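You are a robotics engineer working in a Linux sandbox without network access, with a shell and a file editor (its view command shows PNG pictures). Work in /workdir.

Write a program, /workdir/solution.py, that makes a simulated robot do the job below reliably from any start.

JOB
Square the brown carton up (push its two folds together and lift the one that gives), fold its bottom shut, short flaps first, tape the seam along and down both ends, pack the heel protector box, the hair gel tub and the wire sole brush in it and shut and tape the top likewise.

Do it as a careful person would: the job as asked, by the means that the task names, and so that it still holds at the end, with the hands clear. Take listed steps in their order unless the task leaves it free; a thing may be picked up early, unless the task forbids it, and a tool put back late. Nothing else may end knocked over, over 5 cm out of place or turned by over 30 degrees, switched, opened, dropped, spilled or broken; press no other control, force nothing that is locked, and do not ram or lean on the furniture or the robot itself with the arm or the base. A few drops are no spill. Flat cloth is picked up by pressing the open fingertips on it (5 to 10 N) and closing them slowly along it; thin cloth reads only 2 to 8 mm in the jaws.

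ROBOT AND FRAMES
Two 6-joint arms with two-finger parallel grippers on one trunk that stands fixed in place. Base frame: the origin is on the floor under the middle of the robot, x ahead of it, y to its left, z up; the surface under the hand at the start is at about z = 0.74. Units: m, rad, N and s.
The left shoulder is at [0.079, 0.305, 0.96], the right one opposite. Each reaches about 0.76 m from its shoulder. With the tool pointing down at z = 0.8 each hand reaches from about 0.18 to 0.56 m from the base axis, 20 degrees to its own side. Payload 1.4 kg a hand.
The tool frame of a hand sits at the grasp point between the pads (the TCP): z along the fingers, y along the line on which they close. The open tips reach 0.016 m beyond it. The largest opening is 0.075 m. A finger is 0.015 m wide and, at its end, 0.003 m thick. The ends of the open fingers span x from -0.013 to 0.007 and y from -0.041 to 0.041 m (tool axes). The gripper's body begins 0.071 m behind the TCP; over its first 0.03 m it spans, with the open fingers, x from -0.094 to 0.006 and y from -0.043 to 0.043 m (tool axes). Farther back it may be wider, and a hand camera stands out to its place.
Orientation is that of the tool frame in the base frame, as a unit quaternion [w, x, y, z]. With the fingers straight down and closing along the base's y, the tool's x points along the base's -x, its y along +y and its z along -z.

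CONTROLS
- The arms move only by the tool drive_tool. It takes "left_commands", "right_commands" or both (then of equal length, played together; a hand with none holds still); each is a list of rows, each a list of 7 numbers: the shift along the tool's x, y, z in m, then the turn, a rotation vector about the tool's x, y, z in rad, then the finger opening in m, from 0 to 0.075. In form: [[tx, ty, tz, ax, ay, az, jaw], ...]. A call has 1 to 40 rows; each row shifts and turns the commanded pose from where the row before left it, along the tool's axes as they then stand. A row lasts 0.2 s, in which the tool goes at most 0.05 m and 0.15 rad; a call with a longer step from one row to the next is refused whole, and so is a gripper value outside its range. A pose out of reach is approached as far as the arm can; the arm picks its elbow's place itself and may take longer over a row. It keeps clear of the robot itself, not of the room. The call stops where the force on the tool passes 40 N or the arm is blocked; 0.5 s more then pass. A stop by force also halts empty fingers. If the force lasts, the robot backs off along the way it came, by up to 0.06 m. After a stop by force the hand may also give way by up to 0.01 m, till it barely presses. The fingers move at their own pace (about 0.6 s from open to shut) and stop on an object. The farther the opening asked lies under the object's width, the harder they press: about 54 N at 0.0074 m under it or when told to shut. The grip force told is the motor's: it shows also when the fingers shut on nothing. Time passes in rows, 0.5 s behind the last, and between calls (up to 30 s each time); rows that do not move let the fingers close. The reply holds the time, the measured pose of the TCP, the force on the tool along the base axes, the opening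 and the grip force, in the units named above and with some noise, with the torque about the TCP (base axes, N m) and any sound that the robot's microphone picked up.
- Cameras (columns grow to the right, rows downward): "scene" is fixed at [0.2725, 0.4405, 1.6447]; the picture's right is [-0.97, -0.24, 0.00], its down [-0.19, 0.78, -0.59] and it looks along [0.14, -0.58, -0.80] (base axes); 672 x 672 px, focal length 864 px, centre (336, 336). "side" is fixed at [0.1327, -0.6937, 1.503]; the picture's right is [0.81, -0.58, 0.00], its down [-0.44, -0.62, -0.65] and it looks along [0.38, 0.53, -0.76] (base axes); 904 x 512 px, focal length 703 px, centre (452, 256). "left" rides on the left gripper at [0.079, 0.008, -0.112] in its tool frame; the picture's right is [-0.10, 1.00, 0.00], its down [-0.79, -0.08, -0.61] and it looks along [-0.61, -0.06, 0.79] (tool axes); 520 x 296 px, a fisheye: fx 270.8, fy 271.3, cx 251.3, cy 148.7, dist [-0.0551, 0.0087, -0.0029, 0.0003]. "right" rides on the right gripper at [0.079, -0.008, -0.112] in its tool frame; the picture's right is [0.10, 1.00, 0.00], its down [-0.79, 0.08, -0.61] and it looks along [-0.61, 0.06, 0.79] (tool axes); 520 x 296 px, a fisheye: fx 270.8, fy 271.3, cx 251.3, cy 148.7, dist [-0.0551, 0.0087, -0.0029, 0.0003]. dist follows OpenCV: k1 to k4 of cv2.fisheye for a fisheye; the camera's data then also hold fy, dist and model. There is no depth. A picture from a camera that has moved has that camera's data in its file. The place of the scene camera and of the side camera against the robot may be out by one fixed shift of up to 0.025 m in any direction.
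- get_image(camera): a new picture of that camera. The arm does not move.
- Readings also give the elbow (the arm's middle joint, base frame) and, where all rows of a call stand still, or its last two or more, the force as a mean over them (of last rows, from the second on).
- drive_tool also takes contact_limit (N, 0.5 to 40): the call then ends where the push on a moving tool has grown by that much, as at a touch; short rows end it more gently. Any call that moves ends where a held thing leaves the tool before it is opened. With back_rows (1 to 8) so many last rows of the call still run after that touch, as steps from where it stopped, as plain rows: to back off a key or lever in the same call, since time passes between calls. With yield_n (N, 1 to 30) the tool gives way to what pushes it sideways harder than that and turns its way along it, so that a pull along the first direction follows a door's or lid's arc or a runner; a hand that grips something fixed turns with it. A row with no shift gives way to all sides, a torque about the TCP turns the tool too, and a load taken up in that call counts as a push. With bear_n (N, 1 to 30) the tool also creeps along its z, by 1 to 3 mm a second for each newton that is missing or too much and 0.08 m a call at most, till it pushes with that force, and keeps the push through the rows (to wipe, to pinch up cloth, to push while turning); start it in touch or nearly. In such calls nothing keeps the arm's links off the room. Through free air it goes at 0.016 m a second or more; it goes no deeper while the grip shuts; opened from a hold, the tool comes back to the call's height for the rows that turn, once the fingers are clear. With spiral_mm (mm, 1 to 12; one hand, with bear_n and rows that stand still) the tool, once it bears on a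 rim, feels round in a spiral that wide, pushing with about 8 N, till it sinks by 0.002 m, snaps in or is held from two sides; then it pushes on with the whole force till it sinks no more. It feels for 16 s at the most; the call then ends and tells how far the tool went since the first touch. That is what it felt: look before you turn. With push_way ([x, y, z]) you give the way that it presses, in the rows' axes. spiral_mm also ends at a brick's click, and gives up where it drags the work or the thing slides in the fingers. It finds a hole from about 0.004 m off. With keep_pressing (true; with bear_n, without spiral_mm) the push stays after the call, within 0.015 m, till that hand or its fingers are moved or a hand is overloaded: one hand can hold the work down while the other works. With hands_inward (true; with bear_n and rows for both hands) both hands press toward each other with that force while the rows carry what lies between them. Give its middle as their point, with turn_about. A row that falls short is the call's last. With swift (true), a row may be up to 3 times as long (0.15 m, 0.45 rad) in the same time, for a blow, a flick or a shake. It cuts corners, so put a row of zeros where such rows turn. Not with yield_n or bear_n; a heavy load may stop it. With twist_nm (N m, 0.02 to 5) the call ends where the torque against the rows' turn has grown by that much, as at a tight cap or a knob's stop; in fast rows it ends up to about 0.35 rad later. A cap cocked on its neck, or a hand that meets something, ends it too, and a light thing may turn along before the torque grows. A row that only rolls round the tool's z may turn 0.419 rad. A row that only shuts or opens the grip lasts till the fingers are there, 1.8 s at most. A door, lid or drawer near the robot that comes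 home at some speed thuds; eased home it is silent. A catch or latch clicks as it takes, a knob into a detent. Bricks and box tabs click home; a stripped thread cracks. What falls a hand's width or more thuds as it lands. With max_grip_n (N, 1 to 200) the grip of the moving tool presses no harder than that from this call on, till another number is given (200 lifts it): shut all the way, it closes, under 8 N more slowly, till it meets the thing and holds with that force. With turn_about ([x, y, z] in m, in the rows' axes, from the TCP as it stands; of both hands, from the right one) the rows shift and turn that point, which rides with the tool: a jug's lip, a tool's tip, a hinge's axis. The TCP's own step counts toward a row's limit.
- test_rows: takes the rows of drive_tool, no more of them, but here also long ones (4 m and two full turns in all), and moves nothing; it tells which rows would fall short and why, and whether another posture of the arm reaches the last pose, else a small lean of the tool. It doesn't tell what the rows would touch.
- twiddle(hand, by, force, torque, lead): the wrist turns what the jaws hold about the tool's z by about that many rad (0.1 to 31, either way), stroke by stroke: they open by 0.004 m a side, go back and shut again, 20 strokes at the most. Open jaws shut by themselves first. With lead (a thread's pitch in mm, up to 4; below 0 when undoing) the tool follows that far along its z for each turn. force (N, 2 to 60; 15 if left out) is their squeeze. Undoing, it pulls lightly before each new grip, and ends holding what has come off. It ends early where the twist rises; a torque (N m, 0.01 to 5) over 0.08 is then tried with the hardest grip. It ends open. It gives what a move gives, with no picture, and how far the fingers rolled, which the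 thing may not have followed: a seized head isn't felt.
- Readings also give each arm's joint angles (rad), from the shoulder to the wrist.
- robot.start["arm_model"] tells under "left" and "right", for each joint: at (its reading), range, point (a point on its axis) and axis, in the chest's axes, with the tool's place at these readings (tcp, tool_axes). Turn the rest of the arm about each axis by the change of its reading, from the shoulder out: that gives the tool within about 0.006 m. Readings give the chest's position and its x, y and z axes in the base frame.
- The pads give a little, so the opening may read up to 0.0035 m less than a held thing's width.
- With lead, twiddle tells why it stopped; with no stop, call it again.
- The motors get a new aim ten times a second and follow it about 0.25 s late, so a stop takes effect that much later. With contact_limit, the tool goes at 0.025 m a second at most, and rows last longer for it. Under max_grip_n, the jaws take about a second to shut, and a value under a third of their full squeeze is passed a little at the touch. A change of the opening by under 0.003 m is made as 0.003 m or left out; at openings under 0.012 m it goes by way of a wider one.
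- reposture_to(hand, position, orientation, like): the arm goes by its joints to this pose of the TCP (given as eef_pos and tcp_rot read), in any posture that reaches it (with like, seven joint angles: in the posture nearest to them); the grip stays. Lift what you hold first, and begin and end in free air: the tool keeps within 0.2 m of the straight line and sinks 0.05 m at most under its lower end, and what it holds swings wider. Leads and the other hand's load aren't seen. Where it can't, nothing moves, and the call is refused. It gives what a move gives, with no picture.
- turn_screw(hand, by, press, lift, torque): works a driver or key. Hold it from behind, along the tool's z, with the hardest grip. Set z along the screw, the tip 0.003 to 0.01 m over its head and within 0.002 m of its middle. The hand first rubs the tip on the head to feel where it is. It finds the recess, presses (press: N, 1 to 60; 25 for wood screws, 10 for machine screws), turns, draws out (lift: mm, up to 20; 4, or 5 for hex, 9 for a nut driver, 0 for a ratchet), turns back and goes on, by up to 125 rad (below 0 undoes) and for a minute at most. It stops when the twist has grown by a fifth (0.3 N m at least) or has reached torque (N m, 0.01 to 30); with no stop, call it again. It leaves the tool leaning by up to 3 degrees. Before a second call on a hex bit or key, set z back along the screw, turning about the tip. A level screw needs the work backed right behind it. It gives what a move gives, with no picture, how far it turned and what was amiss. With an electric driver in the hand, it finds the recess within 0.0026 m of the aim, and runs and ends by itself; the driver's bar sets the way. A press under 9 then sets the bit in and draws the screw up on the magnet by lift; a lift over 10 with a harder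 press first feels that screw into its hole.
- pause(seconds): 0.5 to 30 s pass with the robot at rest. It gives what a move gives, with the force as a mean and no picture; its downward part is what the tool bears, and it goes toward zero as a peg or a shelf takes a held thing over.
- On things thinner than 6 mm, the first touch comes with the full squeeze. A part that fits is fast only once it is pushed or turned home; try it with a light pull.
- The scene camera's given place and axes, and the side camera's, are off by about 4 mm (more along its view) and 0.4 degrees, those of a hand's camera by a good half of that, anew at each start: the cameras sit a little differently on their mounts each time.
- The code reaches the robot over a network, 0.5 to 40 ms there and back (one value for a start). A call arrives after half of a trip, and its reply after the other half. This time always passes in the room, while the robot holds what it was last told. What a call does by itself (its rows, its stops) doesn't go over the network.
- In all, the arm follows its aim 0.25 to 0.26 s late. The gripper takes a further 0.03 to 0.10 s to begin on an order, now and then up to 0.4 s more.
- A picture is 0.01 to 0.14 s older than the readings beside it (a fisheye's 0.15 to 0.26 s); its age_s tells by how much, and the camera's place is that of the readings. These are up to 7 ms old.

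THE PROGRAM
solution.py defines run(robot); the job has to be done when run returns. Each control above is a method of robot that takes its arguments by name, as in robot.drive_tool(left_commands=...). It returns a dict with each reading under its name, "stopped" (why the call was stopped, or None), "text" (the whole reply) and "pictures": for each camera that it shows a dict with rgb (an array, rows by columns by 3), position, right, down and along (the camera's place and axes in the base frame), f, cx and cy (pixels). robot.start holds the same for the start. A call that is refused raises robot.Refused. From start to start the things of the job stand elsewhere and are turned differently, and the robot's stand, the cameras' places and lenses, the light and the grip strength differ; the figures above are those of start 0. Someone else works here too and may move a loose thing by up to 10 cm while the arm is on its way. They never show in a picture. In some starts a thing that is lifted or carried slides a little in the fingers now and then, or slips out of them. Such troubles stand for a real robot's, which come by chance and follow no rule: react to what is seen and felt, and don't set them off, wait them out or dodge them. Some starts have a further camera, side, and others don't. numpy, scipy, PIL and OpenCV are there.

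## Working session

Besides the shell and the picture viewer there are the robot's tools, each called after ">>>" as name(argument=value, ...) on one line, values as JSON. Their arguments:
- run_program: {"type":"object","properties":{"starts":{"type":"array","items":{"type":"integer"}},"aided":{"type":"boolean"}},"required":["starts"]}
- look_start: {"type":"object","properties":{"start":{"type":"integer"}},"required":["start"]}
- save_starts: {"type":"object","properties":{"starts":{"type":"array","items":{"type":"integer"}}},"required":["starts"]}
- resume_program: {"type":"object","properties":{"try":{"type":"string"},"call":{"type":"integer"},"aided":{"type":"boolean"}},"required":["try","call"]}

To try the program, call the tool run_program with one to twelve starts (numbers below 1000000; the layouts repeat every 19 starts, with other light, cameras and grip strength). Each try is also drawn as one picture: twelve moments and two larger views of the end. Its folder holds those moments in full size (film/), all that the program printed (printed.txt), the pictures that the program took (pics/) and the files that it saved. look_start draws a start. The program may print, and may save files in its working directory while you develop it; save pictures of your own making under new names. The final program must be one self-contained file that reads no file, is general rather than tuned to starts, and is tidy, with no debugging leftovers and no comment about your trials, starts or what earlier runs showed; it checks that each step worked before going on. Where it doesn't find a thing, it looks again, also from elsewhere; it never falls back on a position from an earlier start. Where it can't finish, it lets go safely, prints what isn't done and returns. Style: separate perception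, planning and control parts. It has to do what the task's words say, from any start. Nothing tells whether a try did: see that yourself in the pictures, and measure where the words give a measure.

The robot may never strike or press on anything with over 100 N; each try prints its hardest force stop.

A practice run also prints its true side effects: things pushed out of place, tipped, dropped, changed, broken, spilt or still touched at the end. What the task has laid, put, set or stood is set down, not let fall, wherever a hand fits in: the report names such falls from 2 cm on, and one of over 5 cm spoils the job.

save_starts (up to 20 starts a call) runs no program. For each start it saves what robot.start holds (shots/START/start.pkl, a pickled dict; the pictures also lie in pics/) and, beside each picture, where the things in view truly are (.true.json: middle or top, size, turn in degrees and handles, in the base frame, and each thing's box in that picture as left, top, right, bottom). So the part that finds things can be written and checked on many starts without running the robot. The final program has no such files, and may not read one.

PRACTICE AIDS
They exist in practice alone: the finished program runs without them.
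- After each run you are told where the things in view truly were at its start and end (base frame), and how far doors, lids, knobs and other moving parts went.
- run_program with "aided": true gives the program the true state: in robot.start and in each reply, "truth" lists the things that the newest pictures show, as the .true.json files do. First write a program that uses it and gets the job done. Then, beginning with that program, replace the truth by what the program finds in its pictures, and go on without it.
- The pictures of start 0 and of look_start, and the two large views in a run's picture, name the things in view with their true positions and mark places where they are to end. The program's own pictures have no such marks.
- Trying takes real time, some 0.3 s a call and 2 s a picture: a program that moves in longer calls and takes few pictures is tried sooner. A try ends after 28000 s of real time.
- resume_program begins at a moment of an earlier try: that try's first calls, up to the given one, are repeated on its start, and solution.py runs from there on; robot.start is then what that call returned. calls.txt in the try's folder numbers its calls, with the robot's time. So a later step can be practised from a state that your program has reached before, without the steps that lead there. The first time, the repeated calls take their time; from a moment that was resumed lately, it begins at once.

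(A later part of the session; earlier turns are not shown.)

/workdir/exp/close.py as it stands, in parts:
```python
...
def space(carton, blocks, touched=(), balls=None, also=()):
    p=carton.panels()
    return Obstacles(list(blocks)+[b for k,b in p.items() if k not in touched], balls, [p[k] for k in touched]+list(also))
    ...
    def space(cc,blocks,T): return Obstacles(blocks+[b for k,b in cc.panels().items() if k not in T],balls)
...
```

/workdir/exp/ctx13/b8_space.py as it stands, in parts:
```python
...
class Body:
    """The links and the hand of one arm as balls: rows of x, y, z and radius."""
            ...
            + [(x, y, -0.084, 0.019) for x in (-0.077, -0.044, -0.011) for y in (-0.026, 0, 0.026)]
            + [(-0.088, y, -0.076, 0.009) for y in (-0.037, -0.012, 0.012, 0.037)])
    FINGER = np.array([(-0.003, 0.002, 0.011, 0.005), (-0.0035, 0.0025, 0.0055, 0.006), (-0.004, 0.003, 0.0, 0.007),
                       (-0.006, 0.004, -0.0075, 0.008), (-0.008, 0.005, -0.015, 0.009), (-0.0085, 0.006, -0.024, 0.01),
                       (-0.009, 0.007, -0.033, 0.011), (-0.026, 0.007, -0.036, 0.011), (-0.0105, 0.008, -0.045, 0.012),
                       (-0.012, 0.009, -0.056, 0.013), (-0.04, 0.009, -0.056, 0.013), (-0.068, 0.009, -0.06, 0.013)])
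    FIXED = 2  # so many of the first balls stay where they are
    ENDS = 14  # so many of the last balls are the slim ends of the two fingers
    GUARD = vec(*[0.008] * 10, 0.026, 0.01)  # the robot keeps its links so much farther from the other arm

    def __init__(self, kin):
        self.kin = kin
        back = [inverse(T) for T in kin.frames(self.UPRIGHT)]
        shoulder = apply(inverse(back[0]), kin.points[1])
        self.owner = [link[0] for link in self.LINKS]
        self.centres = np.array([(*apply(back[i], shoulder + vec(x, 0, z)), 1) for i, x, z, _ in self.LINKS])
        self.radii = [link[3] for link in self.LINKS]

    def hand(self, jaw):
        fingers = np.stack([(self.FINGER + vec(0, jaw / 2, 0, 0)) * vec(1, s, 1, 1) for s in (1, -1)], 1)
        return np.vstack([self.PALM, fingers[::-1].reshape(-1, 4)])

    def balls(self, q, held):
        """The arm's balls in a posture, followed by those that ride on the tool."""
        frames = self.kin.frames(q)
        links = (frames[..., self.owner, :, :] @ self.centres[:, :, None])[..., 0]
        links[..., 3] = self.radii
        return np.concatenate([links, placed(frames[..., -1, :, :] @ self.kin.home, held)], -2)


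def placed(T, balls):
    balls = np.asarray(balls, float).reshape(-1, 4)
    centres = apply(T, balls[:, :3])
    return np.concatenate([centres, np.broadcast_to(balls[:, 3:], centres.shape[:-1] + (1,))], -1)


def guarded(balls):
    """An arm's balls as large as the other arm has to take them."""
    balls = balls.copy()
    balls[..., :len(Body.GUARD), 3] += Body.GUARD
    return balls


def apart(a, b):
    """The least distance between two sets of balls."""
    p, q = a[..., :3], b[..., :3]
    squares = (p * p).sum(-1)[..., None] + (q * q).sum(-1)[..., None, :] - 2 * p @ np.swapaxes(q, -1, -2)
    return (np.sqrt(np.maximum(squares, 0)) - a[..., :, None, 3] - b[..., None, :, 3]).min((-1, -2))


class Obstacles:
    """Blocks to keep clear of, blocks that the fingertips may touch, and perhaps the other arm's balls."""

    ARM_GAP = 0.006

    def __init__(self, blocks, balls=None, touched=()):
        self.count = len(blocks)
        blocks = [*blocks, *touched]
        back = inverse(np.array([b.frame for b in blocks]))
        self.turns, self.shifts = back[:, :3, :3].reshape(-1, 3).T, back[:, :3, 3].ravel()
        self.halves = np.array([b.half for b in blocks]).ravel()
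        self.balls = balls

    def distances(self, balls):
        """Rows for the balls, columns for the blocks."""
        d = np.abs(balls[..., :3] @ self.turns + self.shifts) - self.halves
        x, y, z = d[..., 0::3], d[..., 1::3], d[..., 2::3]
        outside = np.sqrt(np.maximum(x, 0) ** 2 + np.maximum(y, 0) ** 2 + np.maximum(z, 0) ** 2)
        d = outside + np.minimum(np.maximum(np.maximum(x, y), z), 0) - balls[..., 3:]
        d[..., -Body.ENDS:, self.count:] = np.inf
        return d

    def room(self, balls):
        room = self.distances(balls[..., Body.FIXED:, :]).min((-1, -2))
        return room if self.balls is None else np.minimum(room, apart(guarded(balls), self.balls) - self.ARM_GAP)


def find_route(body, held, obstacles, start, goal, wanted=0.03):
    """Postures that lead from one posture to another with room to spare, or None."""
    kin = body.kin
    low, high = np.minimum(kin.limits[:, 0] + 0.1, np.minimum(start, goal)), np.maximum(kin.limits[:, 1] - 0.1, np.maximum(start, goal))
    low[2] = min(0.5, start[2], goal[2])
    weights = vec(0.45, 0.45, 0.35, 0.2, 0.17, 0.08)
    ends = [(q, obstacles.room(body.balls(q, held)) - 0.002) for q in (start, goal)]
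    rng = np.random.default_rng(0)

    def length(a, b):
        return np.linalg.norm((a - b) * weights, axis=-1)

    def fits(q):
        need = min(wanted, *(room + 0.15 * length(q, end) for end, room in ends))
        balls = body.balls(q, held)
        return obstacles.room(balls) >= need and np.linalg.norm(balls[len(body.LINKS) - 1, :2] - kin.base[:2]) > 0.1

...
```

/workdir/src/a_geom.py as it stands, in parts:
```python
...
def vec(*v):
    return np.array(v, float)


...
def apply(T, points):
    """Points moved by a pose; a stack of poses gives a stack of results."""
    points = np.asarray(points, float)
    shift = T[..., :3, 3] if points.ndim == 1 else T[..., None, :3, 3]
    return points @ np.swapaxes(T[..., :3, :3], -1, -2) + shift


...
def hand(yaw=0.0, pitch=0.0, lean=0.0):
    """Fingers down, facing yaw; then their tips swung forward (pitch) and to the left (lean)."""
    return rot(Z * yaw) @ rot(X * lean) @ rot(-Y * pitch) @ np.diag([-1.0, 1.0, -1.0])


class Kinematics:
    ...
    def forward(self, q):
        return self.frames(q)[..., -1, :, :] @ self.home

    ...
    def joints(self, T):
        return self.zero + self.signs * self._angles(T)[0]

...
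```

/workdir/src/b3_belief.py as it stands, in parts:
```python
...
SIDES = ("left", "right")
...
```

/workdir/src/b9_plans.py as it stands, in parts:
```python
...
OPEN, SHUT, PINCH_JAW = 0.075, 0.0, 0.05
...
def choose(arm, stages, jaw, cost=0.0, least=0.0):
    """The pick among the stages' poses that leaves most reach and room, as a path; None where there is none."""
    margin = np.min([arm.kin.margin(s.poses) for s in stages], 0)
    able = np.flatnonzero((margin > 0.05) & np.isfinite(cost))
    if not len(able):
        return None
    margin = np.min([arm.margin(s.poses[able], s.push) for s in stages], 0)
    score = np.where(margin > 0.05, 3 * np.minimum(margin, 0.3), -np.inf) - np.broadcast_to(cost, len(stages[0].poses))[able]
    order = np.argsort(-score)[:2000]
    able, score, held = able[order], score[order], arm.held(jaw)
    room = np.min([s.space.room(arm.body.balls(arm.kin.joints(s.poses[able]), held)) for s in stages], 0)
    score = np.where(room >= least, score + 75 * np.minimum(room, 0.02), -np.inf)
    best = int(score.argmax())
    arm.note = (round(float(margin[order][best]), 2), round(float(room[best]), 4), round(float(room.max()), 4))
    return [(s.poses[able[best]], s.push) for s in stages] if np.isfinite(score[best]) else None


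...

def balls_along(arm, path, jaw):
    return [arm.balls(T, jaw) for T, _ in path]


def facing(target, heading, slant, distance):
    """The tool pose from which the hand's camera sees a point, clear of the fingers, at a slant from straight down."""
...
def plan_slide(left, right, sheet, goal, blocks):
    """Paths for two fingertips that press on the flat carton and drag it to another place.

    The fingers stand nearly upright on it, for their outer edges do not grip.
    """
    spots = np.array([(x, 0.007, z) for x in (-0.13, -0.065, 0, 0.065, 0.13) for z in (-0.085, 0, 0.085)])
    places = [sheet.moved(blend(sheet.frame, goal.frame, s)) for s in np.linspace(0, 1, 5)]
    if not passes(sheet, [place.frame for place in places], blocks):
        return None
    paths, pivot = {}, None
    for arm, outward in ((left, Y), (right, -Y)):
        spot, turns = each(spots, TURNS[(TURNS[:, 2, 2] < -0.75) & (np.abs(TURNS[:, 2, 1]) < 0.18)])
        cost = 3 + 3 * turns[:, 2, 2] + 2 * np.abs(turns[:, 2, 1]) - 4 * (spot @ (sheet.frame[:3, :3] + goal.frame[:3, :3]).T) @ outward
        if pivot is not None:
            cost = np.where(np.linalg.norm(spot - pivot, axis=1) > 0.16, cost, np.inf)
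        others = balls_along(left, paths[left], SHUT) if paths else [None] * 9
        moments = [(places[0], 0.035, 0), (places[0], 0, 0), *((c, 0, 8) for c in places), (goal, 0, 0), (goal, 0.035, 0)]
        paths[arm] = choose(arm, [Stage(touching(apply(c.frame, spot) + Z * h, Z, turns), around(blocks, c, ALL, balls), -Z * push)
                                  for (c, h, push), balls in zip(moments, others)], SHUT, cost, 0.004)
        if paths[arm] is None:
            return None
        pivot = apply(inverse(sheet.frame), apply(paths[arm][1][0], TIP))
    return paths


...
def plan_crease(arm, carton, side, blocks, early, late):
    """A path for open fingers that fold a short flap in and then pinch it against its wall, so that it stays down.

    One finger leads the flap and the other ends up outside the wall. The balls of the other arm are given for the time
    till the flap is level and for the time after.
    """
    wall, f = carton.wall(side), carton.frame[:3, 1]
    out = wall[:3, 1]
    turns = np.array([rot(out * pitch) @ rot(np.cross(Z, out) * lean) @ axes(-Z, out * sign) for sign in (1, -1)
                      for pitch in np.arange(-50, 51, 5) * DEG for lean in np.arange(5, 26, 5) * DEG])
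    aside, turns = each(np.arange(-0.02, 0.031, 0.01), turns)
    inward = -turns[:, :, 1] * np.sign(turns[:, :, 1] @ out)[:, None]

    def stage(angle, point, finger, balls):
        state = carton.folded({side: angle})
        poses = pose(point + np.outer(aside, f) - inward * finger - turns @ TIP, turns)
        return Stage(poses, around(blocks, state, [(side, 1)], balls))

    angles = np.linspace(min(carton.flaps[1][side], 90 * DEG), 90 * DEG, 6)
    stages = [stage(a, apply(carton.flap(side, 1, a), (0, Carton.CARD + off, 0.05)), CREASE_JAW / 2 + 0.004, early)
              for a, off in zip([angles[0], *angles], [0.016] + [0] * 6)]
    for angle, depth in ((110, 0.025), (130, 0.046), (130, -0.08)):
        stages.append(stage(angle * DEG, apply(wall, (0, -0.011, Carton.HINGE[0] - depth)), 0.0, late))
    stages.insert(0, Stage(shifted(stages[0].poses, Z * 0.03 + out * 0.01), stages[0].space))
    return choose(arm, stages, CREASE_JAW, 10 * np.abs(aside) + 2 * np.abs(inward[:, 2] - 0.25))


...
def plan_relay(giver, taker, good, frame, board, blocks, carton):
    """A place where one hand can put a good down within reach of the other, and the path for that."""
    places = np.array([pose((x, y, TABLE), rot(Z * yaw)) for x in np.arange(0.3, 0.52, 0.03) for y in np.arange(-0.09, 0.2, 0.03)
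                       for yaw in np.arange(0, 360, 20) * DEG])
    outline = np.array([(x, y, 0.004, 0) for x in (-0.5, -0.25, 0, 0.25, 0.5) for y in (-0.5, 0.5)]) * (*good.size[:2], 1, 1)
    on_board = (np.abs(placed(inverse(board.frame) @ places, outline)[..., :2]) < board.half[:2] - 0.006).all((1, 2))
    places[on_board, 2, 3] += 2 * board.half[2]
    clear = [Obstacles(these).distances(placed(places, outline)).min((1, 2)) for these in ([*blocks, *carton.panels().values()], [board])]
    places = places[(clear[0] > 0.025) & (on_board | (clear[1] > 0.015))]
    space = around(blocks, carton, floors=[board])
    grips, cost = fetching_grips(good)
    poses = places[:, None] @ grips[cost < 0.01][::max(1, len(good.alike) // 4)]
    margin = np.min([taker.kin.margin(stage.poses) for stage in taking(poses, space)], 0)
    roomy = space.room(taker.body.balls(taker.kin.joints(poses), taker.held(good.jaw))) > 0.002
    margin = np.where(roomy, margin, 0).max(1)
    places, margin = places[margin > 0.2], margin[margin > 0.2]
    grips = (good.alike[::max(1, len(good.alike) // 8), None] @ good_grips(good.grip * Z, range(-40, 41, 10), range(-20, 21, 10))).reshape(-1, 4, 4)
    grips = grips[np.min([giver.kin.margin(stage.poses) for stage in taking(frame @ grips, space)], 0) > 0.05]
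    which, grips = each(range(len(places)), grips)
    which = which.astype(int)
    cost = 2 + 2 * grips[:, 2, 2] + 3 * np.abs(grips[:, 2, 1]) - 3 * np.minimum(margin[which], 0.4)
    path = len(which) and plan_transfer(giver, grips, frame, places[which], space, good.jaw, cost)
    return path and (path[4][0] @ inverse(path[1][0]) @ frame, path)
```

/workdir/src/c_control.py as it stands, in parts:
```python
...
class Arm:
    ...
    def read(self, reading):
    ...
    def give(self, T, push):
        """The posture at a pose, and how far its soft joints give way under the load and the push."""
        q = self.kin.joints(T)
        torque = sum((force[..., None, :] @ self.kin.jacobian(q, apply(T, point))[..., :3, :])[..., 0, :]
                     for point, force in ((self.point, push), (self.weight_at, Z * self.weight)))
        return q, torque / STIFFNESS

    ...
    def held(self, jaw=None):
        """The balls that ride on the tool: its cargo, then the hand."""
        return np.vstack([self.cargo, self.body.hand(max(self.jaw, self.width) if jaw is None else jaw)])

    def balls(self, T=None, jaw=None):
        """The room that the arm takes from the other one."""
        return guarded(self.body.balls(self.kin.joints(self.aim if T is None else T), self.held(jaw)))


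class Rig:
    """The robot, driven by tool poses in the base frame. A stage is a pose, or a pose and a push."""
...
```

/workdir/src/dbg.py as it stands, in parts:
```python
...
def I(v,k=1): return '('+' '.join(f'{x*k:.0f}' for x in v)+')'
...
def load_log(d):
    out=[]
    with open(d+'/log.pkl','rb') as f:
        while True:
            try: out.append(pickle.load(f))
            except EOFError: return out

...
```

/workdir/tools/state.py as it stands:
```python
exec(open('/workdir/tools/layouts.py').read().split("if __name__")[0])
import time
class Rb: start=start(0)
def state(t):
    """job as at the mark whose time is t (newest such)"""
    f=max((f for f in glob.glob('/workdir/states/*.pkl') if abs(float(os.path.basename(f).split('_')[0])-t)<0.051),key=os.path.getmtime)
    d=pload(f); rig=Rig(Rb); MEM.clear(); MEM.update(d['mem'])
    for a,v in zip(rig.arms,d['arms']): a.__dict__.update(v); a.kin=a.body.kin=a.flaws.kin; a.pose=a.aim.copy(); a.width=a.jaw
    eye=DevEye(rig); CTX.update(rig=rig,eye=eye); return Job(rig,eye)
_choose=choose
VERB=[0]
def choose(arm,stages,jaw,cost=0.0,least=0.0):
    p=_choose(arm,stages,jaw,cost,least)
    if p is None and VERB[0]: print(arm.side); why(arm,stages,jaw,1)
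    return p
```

```bash
cd /workdir; cat > tmp/q.py <<'E'
exec(open('/workdir/tools/state.py').read())
rig=Rig(Rb); N={a.side:(a.flaws.nominal,Body(a.flaws.nominal)) for a in rig.arms}
ok=[];bad=[]
for d in sorted(glob.glob('runs/0[5-9]*')):
    if not os.path.exists(d+'/log.pkl'): continue
    try: L=load_log(d)
    except Exception as e: continue
    drift=False
    for e in L:
        txt=e['left']['text']
        hit='meet the other arm' in txt
        if e['stop'] and not hit: drift=True
        if drift: continue
        B=[N[s][1].balls(N[s][0].joints(e[s]['told']),N[s][1].hand(e[s]['w'])) for s in SIDES]
        D=np.linalg.norm(B[0][:,None,:3]-B[1][None,:,:3],axis=2)-B[0][:,None,3]-B[1][None,:,3]
        G=np.pad(Body.GUARD,(0,len(D)-12)); D2=D-G[:,None]-G[None,:]
        row=(D2[:12,:12].min(),min(D2[:12,12:].min(),D2[12:,:12].min()),D2[12:,12:].min())
        (bad if hit else ok).append((d[5:],e['t'],row,np.unravel_index(D2.argmin(),D2.shape),[l for l in txt.split('\n') if 'other arm' in l][:1]))
        if hit: drift=True
for k in range(3):
    print('ok',k,[(d,t,I(r,1000)) for d,t,r,_,_ in sorted(ok,key=lambda x:x[2][k])[:4]])
for d,t,r,ij,txt in bad: print(d,t,I(r,1000),I(ij),txt[0][-40:])
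E
python3 tmp/q.py
```

```text
ok 0 [('089_start12', 147.7, '(-3 7 10)'), ('089_start12', 146.8, '(-2 4 11)'), ('089_start12', 150.1, '(-2 -15 7)'), ('089_start12', 149.4, '(-2 -10 9)')]
ok 1 [('093_start2', 163.1, '(11 -16 5)'), ('089_start12', 150.1, '(-2 -15 7)'), ('089_start12', 149.4, '(-2 -10 9)'), ('092_start0', 184.7, '(16 -7 18)')]
ok 2 [('055_start0', 92.3, '(71 42 -19)'), ('055_start0', 91.6, '(75 50 -12)'), ('056_start0', 111.5, '(16 -1 -11)'), ('056_start0', 112.5, '(9 0 -8)')]
089_start12 151.3 (-2 -7 4) (29 11) her arm; short by 0.014 m and 0.035 rad)
093_start0 159.7 (23 13 31) (28 10) other arm; short by 0.005 m and 0.0 rad)
```

```bash
cd /workdir; cat > tmp/q.py <<'E'
exec(open('/workdir/tools/state.py').read())
for run in ('runs/093_start7','runs/093_start0','runs/093_start2'):
  L=load_log(run); print(run); out=[]
  for k,e in enumerate(L):
    th=e['truth']; w=th.get('brown carton left wall') or th.get('brown carton right wall'); c=th.get('brown carton')
    if w and 85<w['now']<175 and e['t']<122:
        a=e['right']; out.append(f"{e['t']:.1f}:{180-w['now']:.1f} F{I(a['F'])} lag{I(a['pose'][:3,3]-a['aim'][:3,3],1000)}"+(I(c['centre'][:2],1000) if c else ''))
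    elif w and w['now']<=85 and e['t']<122 and w['now']>20:
        a=e['right']; out.append(f"{e['t']:.1f}:{180-w['now']:.1f} F{I(a['F'])} lag{I(a['pose'][:3,3]-a['aim'][:3,3],1000)}"+(I(c['centre'][:2],1000) if c else ''))
  print(' '.join(out[6:18]))
E
python3 tmp/q.py
```

```text
runs/093_start7
105.9:82.8 F(3 -3 0) lag(2 12 -1)(427 -199) 106.8:80.0 F(-2 -4 3) lag(-0 -2 1)(427 -199) 107.5:78.0 F(1 -4 10) lag(-1 -6 1)(427 -200) 109.4:77.4 F(2 -2 5) lag(1 -2 1)(428 -199) 110.3:64.2 F(-8 0 4) lag(2 3 -2)(428 -199) 111.2:53.6 F(-1 0 4) lag(2 2 -2)(428 -199) 112.2:45.0 F(0 -2 8) lag(0 -4 -0)(426 -204) 112.9:45.0 F(-2 -3 13) lag(-1 -12 9)(426 -204) 114.4:57.0 F(-1 -0 1) lag(-1 -6 -10)(426 -205) 115.7:81.9 F(-6 2 -1) lag(-1 -1 -5)(428 -193) 116.8:97.8 F(-0 2 2) lag(1 1 2)(429 -193) 117.7:98.0 F(-3 1 -2) lag(-0 2 -2)(429 -193)
runs/093_start0
95.6:80.9 F(7 -5 1) lag(0 13 -3)(455 -215) 96.5:79.7 F(-6 -4 2) lag(-2 -5 -1)(455 -215) 97.3:77.3 F(4 -6 9) lag(-2 -8 -1)(456 -216) 99.2:74.1 F(2 -2 4) lag(-1 1 -3)(456 -216) 100.1:61.6 F(3 0 6) lag(-1 4 -6)(456 -216) 101.0:51.7 F(-7 1 3) lag(-1 1 -7)(456 -216) 102.0:45.0 F(-4 -2 7) lag(-2 -7 -2)(456 -220) 102.7:45.0 F(4 -2 10) lag(-4 -14 8)(456 -220) 104.2:59.4 F(-6 0 -1) lag(-3 -11 -10)(455 -217) 105.5:81.9 F(-5 1 -3) lag(-2 -3 -6)(456 -208) 106.6:97.0 F(-6 2 -0) lag(-2 -0 1)(457 -208) 107.6:97.2 F(-8 4 -3) lag(-1 0 0)(457 -208)
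runs/093_start2
100.0:80.3 F(2 -3 1) lag(2 13 -2)(440 -196) 100.9:79.4 F(-5 -4 2) lag(-0 -5 0)(440 -196) 101.6:77.0 F(1 -6 10) lag(0 -7 -1)(440 -197) 103.5:73.1 F(-1 -3 3) lag(1 2 -3)(440 -197) 104.4:61.7 F(0 -1 4) lag(2 3 -5)(440 -197) 105.4:51.2 F(-4 -0 2) lag(0 2 -7)(440 -197) 106.3:45.0 F(2 -3 9) lag(-2 -8 -2)(439 -203) 107.2:45.0 F(-2 -4 12) lag(-3 -16 7)(439 -203) 108.8:54.0 F(5 2 0) lag(-3 -4 -6)(439 -207) 110.1:74.2 F(-3 -0 -1) lag(-1 -0 -6)(439 -205) 111.5:95.8 F(-4 2 -1) lag(1 2 0)(439 -204) 112.4:96.2 F(-4 2 -2) lag(0 3 -1)(439 -204)
```

```bash
cd /workdir; mkdir -p exp/ctx15 && cp src/* exp/ctx15/ && python3 - <<'E'
import re
def sub(f,a,b,n=1):
    s=open(f).read(); assert s.count(a)>=1,(f,a); assert n!=1 or s.count(a)==1,(f,a,s.count(a)); open(f,'w').write(s.replace(a,b))
f='src/b8_space.py'
sub(f,'''    GUARD = vec(*[0.008] * 10, 0.026, 0.01)  # the robot keeps its links so much farther from the other arm

    def __init__(self, kin):
        self.kin = kin
''','''    # The robot keeps its links and its hand so much farther from the other arm.
    GUARD = vec(*[0.008] * 10, 0.026, 0.01), np.full(len(PALM) + 2 * len(FINGER), -0.005)

    def __init__(self, kin):
        self.kin = self.nominal = kin
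''')
sub(f,'''    def balls(self, q, held):
        """The arm's balls in a posture, followed by those that ride on the tool."""
        frames = self.kin.frames(q)
''','''    def balls(self, q, held, kin=None):
        """The arm's balls in a posture, followed by those that ride on the tool."""
        frames = (kin or self.kin).frames(q)
''')
sub(f,'''self.kin.home, held)], -2)

''','''self.kin.home, held)], -2)

    def reckoned(self, q, held):
        """The balls that the robot itself keeps off the other arm in a posture told; it knows of no flaws and no cargo."""
        links, hand = self.GUARD
        balls = self.balls(q, held, self.nominal)
        balls[..., 3] += np.concatenate([links, np.full(len(held) - len(hand), -1), hand])
        return balls

''')
sub(f,'''def guarded(balls):
    """An arm's balls as large as the other arm has to take them."""
    balls = balls.copy()
    balls[..., :len(Body.GUARD), 3] += Body.GUARD
    return balls


''','')
sub(f,'''and perhaps the other arm's balls."""''','''and perhaps the other arm's claim."""''')
sub(f,'def __init__(self, blocks, balls=None, touched=()):','def __init__(self, blocks, claim=None, touched=()):')
sub(f,'        self.balls = balls\n','        self.claim = claim\n')
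sub(f,'''    def room(self, balls):
        room = self.distances(balls[..., Body.FIXED:, :]).min((-1, -2))
        return room if self.balls is None else np.minimum(room, apart(guarded(balls), self.balls) - self.ARM_GAP)
''','''    def room(self, body, held, q, give=0.0):
        """How far an arm stays from all this in a posture, in which its joints give way by so much."""
        balls = body.balls(q, held)
        room = self.distances(balls[..., Body.FIXED:, :]).min((-1, -2))
        if self.claim is None:
            return room
        return np.minimum(room, np.minimum(apart(balls, self.claim[0]), apart(body.reckoned(q + give, held), self.claim[1])) - self.ARM_GAP)
''')
sub(f,'ends = [(q, obstacles.room(body.balls(q, held)) - 0.002)','ends = [(q, obstacles.room(body, held, q) - 0.002)')
sub(f,'''        balls = body.balls(q, held)
        return obstacles.room(balls) >= need and np.linalg.norm(balls[len(body.LINKS) - 1, :2] - kin.base[:2]) > 0.1''',
'''        return obstacles.room(body, held, q) >= need and math.dist(apply(kin.forward(q), kin.centre)[:2], kin.base[:2]) > 0.1''')

f='src/b9_plans.py'
sub(f,'''    room = np.min([s.space.room(arm.body.balls(arm.kin.joints(s.poses[able]), held)) for s in stages], 0)''',
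'''    room = np.min([s.space.room(arm.body, held, *arm.give(s.poses[able], s.push)) for s in stages], 0)''')
sub(f,'''def balls_along(arm, path, jaw):
    return [arm.balls(T, jaw) for T, _ in path]


''','')
s=open(f).read()
s=s.replace('others = balls_along(left, paths[left], SHUT) if paths else [None] * 9','claims = [left.claim([stage], SHUT) for stage in paths[left]] if paths else [None] * 9')
s=s.replace('for (c, h, push), balls in zip(moments, others)]','for (c, h, push), claim in zip(moments, claims)]')
s=s.replace('roomy = space.room(taker.body.balls(taker.kin.joints(poses), taker.held(good.jaw))) > 0.002','roomy = space.room(taker.body, taker.held(good.jaw), taker.kin.joints(poses)) > 0.002')
s=s.replace('The balls of the other arm are given','The claims of the other arm are given')
s=re.sub(r'(?<![.\w])balls\b','claim',s)
open(f,'w').write(s)
E
grep -n "claim" src/b9_plans.py | wc -l; sed -n 1,127p src/b2_sight.py | sed -n 1,45p; sed -n 1,80p src/b0_camera.py | sed -n 8,80p
```

```text
19


class Scenery:
    """Painted blocks and drums, ready to have rays cast at them."""

    CORNERS = np.array([(x, y, z) for x in (-1, 1) for y in (-1, 1) for z in (-1, 1)], float)
    EDGES = CORNERS[[(i, i + k) for k in (1, 2, 4) for i in range(8) if not i & k]]

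    def __init__(self, blocks):
        self.frames = np.array([b.frame for b in blocks])
        self.halves = np.array([b.half for b in blocks])
        self.drums = np.array([b.drum for b in blocks])
        self.paints = np.array([b.paint for b in blocks])
        self.back = inverse(self.frames)[:, :3] / self.halves[:, :, None]

    def cast(self, origin, rays):
        """For each ray: how far it goes, the block that it meets (or -1), and the axis of the face that it enters by."""
        o = self.back @ np.append(origin, 1)
        d = (rays @ self.back[:, :, :3].reshape(-1, 3).T).reshape(len(rays), len(o), 3) + 1e-9
        near, far = -o / d - 1 / np.abs(d), -o / d + 1 / np.abs(d)
        od, dd = o[self.drums, :2], d[:, self.drums, :2]
        square = (dd * dd).sum(-1)
        middle = -(od * dd).sum(-1) / square
        spread = middle * middle - ((od * od).sum(-1) - 1) / square
        spread = np.where(spread > 0, np.sqrt(np.abs(spread)), -1)
        near[:, self.drums, :2], far[:, self.drums, :2] = (middle - spread)[..., None], (middle + spread)[..., None]
        enter = np.maximum(np.maximum(near[..., 0], near[..., 1]), near[..., 2])
        leave = np.minimum(np.minimum(far[..., 0], far[..., 1]), far[..., 2])
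        enter = np.where((enter < leave) & (enter > 0), enter, 9.0)
        rows, which = np.arange(len(rays)), enter.argmin(1)
        return enter[rows, which], np.where(enter[rows, which] < 9, which, -1), near[rows, which].argmax(1)

    def faces(self, origin, rays):
        """For each ray: the paint (or -1), the normal and the point of the face that it meets. Cut edges of card are plain."""
        depth, which, axis = self.cast(origin, rays)
        points = origin + rays * depth[:, None]
        hit = (self.back[which] @ np.column_stack([points, np.ones(len(rays))])[:, :, None])[..., 0]
        normal = hit * np.where((self.drums[which] & (axis < 2))[:, None], (1, 1, 0), np.eye(3)[axis])
        normal = (self.frames[which, :3, :3] @ unit(normal + 1e-9)[:, :, None])[..., 0]
        cut = np.where(np.eye(3)[axis] > 0, 1, self.halves[which]).min(1) < 0.0045
        return np.where(which < 0, -1, np.where(cut, PLAIN, self.paints[which])), normal, points

    def edges(self, view, spacing):
        """Points so many pixels apart along all edges: their blocks, their places in these, and the ways they run."""
        ends, owners = [], []
    """One picture with the camera that took it."""

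    def __init__(self, picture, name, stance=None):
        self.name, self.stance = name, stance  # a hand's camera comes with the stance of its arm
        self.rgb = np.asarray(picture["rgb"], np.float32)
        self.height, self.width = self.rgb.shape[:2]
        turn = np.column_stack([picture["right"], picture["down"], picture["along"]])
        self.pose = self.told = pose(picture["position"], Rotation.from_matrix(turn).as_matrix())
        self.focal = vec(picture["f"], picture.get("fy", picture["f"]))
        self.centre = vec(picture["cx"], picture["cy"]) - 0.5
        self.dist = np.array(picture["dist"]) if picture.get("model") == "fisheye" else None
        self.free = np.ones((self.height, self.width), np.uint8)  # where neither the hand nor the rim of the lens is seen
        self.balls = np.zeros((0, 4))  # the arms, as far as they may stand in the way
        if self.dist is not None:
            v, u = np.indices(self.free.shape)
            self.free[np.hypot(u - self.centre[0], v - self.centre[1]) > 268] = 0

    def mask_hand(self, tool, jaw):
        """Leave out what the hand that carries the camera hides."""
        finger = vec([0.008, -0.003, 0.021], [0.008, 0.007, 0.021], [-0.04, -0.003, -0.02], [0.008, 0.028, -0.048],
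                     [0.008, 0.028, -0.071], [0.008, -0.003, -0.071]) + Y * jaw / 2
        body = vec([0.006, 0.046, -0.067], [0.006, -0.046, -0.067], [0.02, 0.046, -0.1], [0.02, -0.046, -0.1])
        for corners in (finger, finger * (1, -1, 1), body):
            points = np.linspace(corners[:, None], corners[None], 5).reshape(-1, 3)
            cv2.fillConvexPoly(self.free, cv2.convexHull(np.int32(self.project(apply(tool, points)))), 0)

    @property
    def place(self):
        return self.pose[:3, 3]

    def _bent(self, angle):
        a2 = angle * angle
        k = self.dist
        return angle * (1 + a2 * (k[0] + a2 * (k[1] + a2 * (k[2] + a2 * k[3]))))

    def project(self, points):
        p = (np.asarray(points, float) - self.place) @ self.pose[:3, :3]
        if self.dist is None:
            return p[..., :2] / np.maximum(p[..., 2:], 1e-6) * self.focal + self.centre
        r = np.maximum(np.linalg.norm(p[..., :2], axis=-1, keepdims=True), 1e-9)
        angle = np.minimum(np.arctan2(r, p[..., 2:]), 1.7)
        return p[..., :2] / r * self._bent(angle) * self.focal + self.centre

    def rays(self, pixels):
        d = (np.asarray(pixels, float) - self.centre) / self.focal
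        if self.dist is None:
            p = np.concatenate([d, np.ones_like(d[..., :1])], -1)
            p /= np.linalg.norm(p, axis=-1, keepdims=True)
        else:
            r = np.maximum(np.linalg.norm(d, axis=-1, keepdims=True), 1e-9)
            angle = r.copy()
            for _ in range(8):
                angle = angle + (r - self._bent(angle))
            p = np.concatenate([d / r * np.sin(angle), np.cos(angle)], -1)
        return p @ self.pose[:3, :3].T

    def clear(self, pixels):
        """Whether pixels are well inside of the picture and not masked."""
        u, v = np.moveaxis(np.clip(pixels + 0.5, 0, (self.width - 1, self.height - 1)).astype(int), -1, 0)
        return (self.free[v, u] > 0) & (np.minimum(u, v) > 2) & (u < self.width - 3) & (v < self.height - 3)

    def shows(self, points):
        """Whether points are in the picture and not behind an arm."""
        sight, to_balls = points - self.place, self.balls[:, :3] - self.place
        far = np.linalg.norm(sight, axis=-1, keepdims=True)
        along = np.clip(sight / far @ to_balls.T, 0, far)
        misses = (to_balls * to_balls).sum(1) - 2 * along * (sight / far @ to_balls.T) + along * along
        return self.clear(self.project(points)) & (sight @ self.pose[:3, 2] > 0.02) & (misses > self.balls[:, 3] ** 2).all(-1)

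    def colours(self, pixels):
        """The colours at a two-dimensional array of pixels."""
        pixels = np.clip(pixels, -9, 4000).astype(np.float32)
        return cv2.remap(self.rgb, pixels[..., 0], pixels[..., 1], cv2.INTER_LINEAR, borderMode=cv2.BORDER_REPLICATE)
```

```bash
cd /workdir; sed -n 100,218p src/b3_belief.py; sed -n 85,127p src/b2_sight.py
```

```text
    """A belief, changed so that the edges of its things fall on the edges in some views.

    Each view gets six more numbers for the play of its camera. The change to start from may be given.
    """

    PLAY = vec(*[0.0003] * 3, *[0.0005] * 3), vec(*[0.0012] * 3, *[0.0035] * 3)  # of a fixed camera and of one on a hand

    def __init__(self, prior, views, reaches=(24, 10, 5), change=None):
        self.prior, self.views, count = prior, views, len(prior.covariance)
        plays = [np.diag(self.PLAY[view.stance is not None] ** 2) for view in views]
        root = np.linalg.cholesky(linalg.block_diag(prior.covariance, *plays) + 1e-14 * np.eye(count + 6 * len(views)))
        self.change, self.owners, self.names = np.zeros(len(root)) if change is None else change, [], []
        surprise, information, self.found = self.change, np.eye(len(root)), np.zeros(0)
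        for reach in reaches if prior.things() else ():
            slopes, offsets, weights = self._trace(reach)
            surprise, information, self.found = self._solve(slopes @ root, offsets, weights, np.linalg.solve(root, self.change), reach)
            self.change = root @ surprise
        self.belief = self.place_cameras()
        self.belief.covariance = root[:count] @ np.linalg.solve(information, root[:count].T)
        self.score = (self.found - 0.25).sum() - 0.5 * surprise @ surprise

    def place_cameras(self):
        belief = self.prior.nudged(self.change)
        for view, play in zip(self.views, self.change[len(belief.covariance):].reshape(-1, 6)):
            view.pose = nudged(camera_pose(belief.guesses[view.name], view), play)
        return belief

    def _trace(self, reach):
        """All edge points: their pixels for each number, and the offsets and weights of the edges near them."""
        belief = self.place_cameras()
        blocks, self.names, moves = [], [], []
        for name, thing in belief.things().items():
            own = thing.blocks()
            blocks += own
            self.names += [name] * len(own)
            moves.append(np.zeros((len(own), 6, len(self.change))))
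            moves[-1][..., belief.spans[name]] = twists(frames_of, thing, len(belief.spans[name]))
        scenery, moves, slopes = Scenery(blocks), np.concatenate(moves), []
        self.traces = [Trace(view, scenery, reach) for view in self.views]
        for i, (view, trace) in enumerate(zip(self.views, self.traces)):
            span, camera = belief.spans[view.name], np.zeros(moves.shape[1:])
            camera[:, span] = twists(lambda guess: camera_pose(guess, view), belief.guesses[view.name], len(span))
            camera[:, len(belief.covariance) + 6 * i + np.arange(6)] = twists(lambda thing: thing.frame, Thing([], view.pose), 6)
            slopes.append((np.hstack([trace.slopes, np.cross(trace.points, trace.slopes)])[:, None] @ (moves - camera)[trace.owners])[:, 0])
        self.owners = np.concatenate([trace.owners for trace in self.traces])
        return np.vstack(slopes), np.vstack([t.offsets for t in self.traces]), np.vstack([t.weights for t in self.traces])

    @staticmethod
    def _solve(slopes, offsets, weights, surprise, reach):
        """Draw each point to the edges near it, first to all within its doubt and at last only to the nearest."""
        offsets = offsets + (slopes @ surprise)[:, None]
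        doubt = np.minimum((slopes * slopes).sum(1), (0.6 * reach) ** 2)
        for _ in range(round(2.5 * math.log2(reach))):
            near = weights * np.exp(-0.5 * (offsets - (slopes @ surprise)[:, None]) ** 2 / (0.64 + doubt[:, None]))
            total = near.sum(1) + 1e-12
            pulls = slopes.T * (total / (total + 0.08) / (4 + 0.5 * doubt))
            information = pulls @ slopes + np.eye(len(surprise))
            surprise = np.linalg.solve(information, pulls @ ((near * offsets).sum(1) / total))
            doubt = doubt / 2
        found = (weights * np.exp(-0.5 * (offsets - (slopes @ surprise)[:, None]) ** 2 / 1.44)).sum(1)
        return surprise, information, np.minimum(found, 1)

    def support(self, name, blocks=slice(None)):
        """How well the pictures show a thing's edges (0 to 1), and at how many points they should."""
        found = self.found[np.isin(self.owners, np.flatnonzero(np.array(self.names) == name)[blocks])]
        return found.sum() / max(len(found), 1), len(found)


CELL = 0.004
GROUND = np.stack(np.meshgrid(np.arange(0.08, 0.84, CELL), np.arange(-0.9, 0.64, CELL), indexing="ij"), -1)


def likely_places(thing, views, others, count, near=None):
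    """The thing moved to the places on its level where its paints are seen best, apart from those of the other blocks."""
    scenery = Scenery(thing.blocks())
    corners = apply(scenery.frames, Scenery.CORNERS * scenery.halves[:, None]).reshape(-1, 3)
    middle = vec(*thing.frame[:2, 3], (corners[:, 2].min() + corners[:, 2].max()) / 2)
    steps = CELL * np.arange(-1, 1.001, 1 / math.ceil(np.linalg.norm((corners - middle)[:, :2], axis=1).max() / CELL + 6))
    steps *= (len(steps) - 1) / 2
    plan = np.stack(np.meshgrid(steps, steps, [-8.0], indexing="ij"), -1).reshape(-1, 3)
    scenery.back *= (scenery.halves / (scenery.halves + CELL / 2))[:, :, None]
    which = scenery.cast(middle + 8 * Z, unit(plan))[1].reshape(len(steps), -1)
    body = ndimage.binary_fill_holes(which >= 0)
    paints = np.where(body, scenery.paints[np.maximum(which, 0)], -1)
    ring = ndimage.binary_dilation(body, iterations=5) & ~ndimage.binary_dilation(body)
    patterns = {paint: np.float32((paints == paint) / body.sum() - 0.7 * (paints == paint).sum() / body.sum() * ring / ring.sum())
                for paint in np.unique(paints[paints > PLAIN])}

    region = np.ones(GROUND.shape[:2], bool) if near is None else np.linalg.norm(GROUND - near[0], axis=-1) < near[1] + steps[-1]
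    points = np.column_stack([GROUND[region], np.full(region.sum(), middle[2])])
    evidence, seen = dict.fromkeys(patterns, 0.0), 0.3
    for view in views:
        shown = view.shows(points)
        if others:
            sight = points[shown] - view.place
            shown[shown] = Scenery(others).cast(view.place, unit(sight))[0] > np.linalg.norm(sight, axis=1) + 0.004
        pixels, visible = np.zeros(GROUND.shape), np.zeros(region.shape)
        pixels[region], visible[region] = view.project(points), shown
        colours, seen = view.colours(pixels), seen + visible
        for paint in patterns:
            like = likeness(colours, paint)
            if paint == SLATE and (like * visible).max() > 0.5:
                bright = colours.sum(-1)
                like = like * np.clip(4 - 4 * bright / np.median(bright[like * visible > 0.5]), 0, 1)
            evidence[paint] += visible * (like - 0.35)

    yaws, centre = np.arange(0, 360, 8), ((len(steps) - 1) / 2,) * 2
    scores = np.array([sum(cv2.filter2D(np.float32(evidence[paint] / seen), -1, cv2.warpAffine(
        pattern, cv2.getRotationMatrix2D(centre, float(yaw), 1), pattern.shape), borderType=cv2.BORDER_CONSTANT)
        for paint, pattern in patterns.items()) for yaw in yaws])
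    if near is not None:
        scores[:, np.linalg.norm(GROUND - near[0], axis=-1) > near[1]] = -1
    places = []
    while len(places) < count and scores.max() > 0.08:
        k, i, j = np.unravel_index(scores.argmax(), scores.shape)
        places.append(thing.moved(shifted(turn_about(middle, Z * yaws[k] * DEG) @ thing.frame, (*(GROUND[i, j] - middle[:2]), 0))))
        places[-1].rating = scores.max()
        scores[np.abs(wrap((yaws - yaws[k]) * DEG)) < 0.6, max(i - 8, 0):i + 9, max(j - 8, 0):j + 9] = -1
    return places
    These lie at offsets (pixels) across the expected edge, and their weights tell how well they go with the paints.
    """

    SPACING, KEPT = 6, 4

    def __init__(self, view, scenery, reach):
        owners, local, ways = scenery.edges(view, self.SPACING)
        points = apply(scenery.frames[owners], local[:, None])[:, 0]
        ways = (scenery.frames[owners, :3, :3] @ ways[:, :, None])[..., 0]
        keep = view.shows(points)
        owners, points, ways = owners[keep], points[keep], ways[keep]
        keep = scenery.cast(view.place, unit(points - view.place))[0] > np.linalg.norm(points - view.place, axis=1) - 0.0015
        owners, points, ways = owners[keep], points[keep], ways[keep]
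        pixels = view.project(points)
        slopes = np.stack([view.project(points + 1e-4 * axis) - pixels for axis in np.eye(3)], -1) / 1e-4
        along = unit((slopes @ ways[:, :, None])[..., 0] + 1e-9)
        across = along[:, ::-1] * (1, -1)
        (paint_a, normal_a, a), (paint_b, normal_b, b) = (scenery.faces(view.place, view.rays(pixels + 1.1 * s * across)) for s in (-1, 1))
        stepped = ((normal_a * normal_b).sum(1) < 0.93) | (np.abs(((a - b) * normal_a).sum(1)) > 0.002)
        keep = (paint_a != paint_b) | (paint_a >= 0) & stepped
        self.owners, self.points, self.pixels, self.across = owners[keep], points[keep], pixels[keep], across[keep]
        self.slopes = (across[keep, None] @ slopes[keep])[:, 0]  # pixels across the edge for each metre that a point moves
        self.offsets, self.weights = self._search(view, along[keep], paint_a[keep, None], paint_b[keep, None], reach)

    def _search(self, view, along, paint_a, paint_b, reach):
        if not len(along):
            return np.zeros((2, 0, self.KEPT))
        steps = np.arange(-reach - 3, reach + 4)
        line = self.pixels[:, None] + steps[:, None] * self.across[:, None]
        colours = sum(view.colours(line + k * along[:, None]) for k in (-1.5, 0, 1.5)) / 3
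        change = np.linalg.norm(colours[:, 2:] - colours[:, :-2], axis=-1)
        before, here, after = change[:, 1:-3], change[:, 2:-2], change[:, 3:-1]
        a, b = (colours[:, :-6] + colours[:, 1:-5]) / 2, (colours[:, 6:] + colours[:, 5:-1]) / 2
        contrast = (here / (colours[:, 3:-3].mean(-1) + 30)) ** 2
        weights = contrast / (contrast + 0.09 ** 2) * ((here >= before) & (here > after)) * view.clear(line[:, 3:-3])
        for colour, paint, other in ((a, paint_a, paint_b), (b, paint_b, paint_a)):
            like = likeness(colour, np.where(paint >= 0, paint, np.maximum(other, 0)))
            weights *= np.where(paint >= 0, 0.05 + 0.95 * like, np.where(np.isin(other, (PLAIN, SLATE)), 1, 1 - 0.7 * like))
        darker = np.sign(b.sum(-1) - a.sum(-1)) * ((paint_a == SLATE) * 1 - (paint_b == SLATE))
        weights *= np.where((darker < 0) & (np.minimum(paint_a, paint_b) < 0), 0.1, 1)
        offsets = steps[3:-3] + np.clip(0.5 * (after - before) / np.maximum(2 * here - before - after, 1e-6), -0.5, 0.5)
        best = np.argsort(-weights * np.exp(-0.3 * (offsets / reach) ** 2), 1)[:, :self.KEPT]
        return np.take_along_axis(offsets, best, 1), np.take_along_axis(weights, best, 1)
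```

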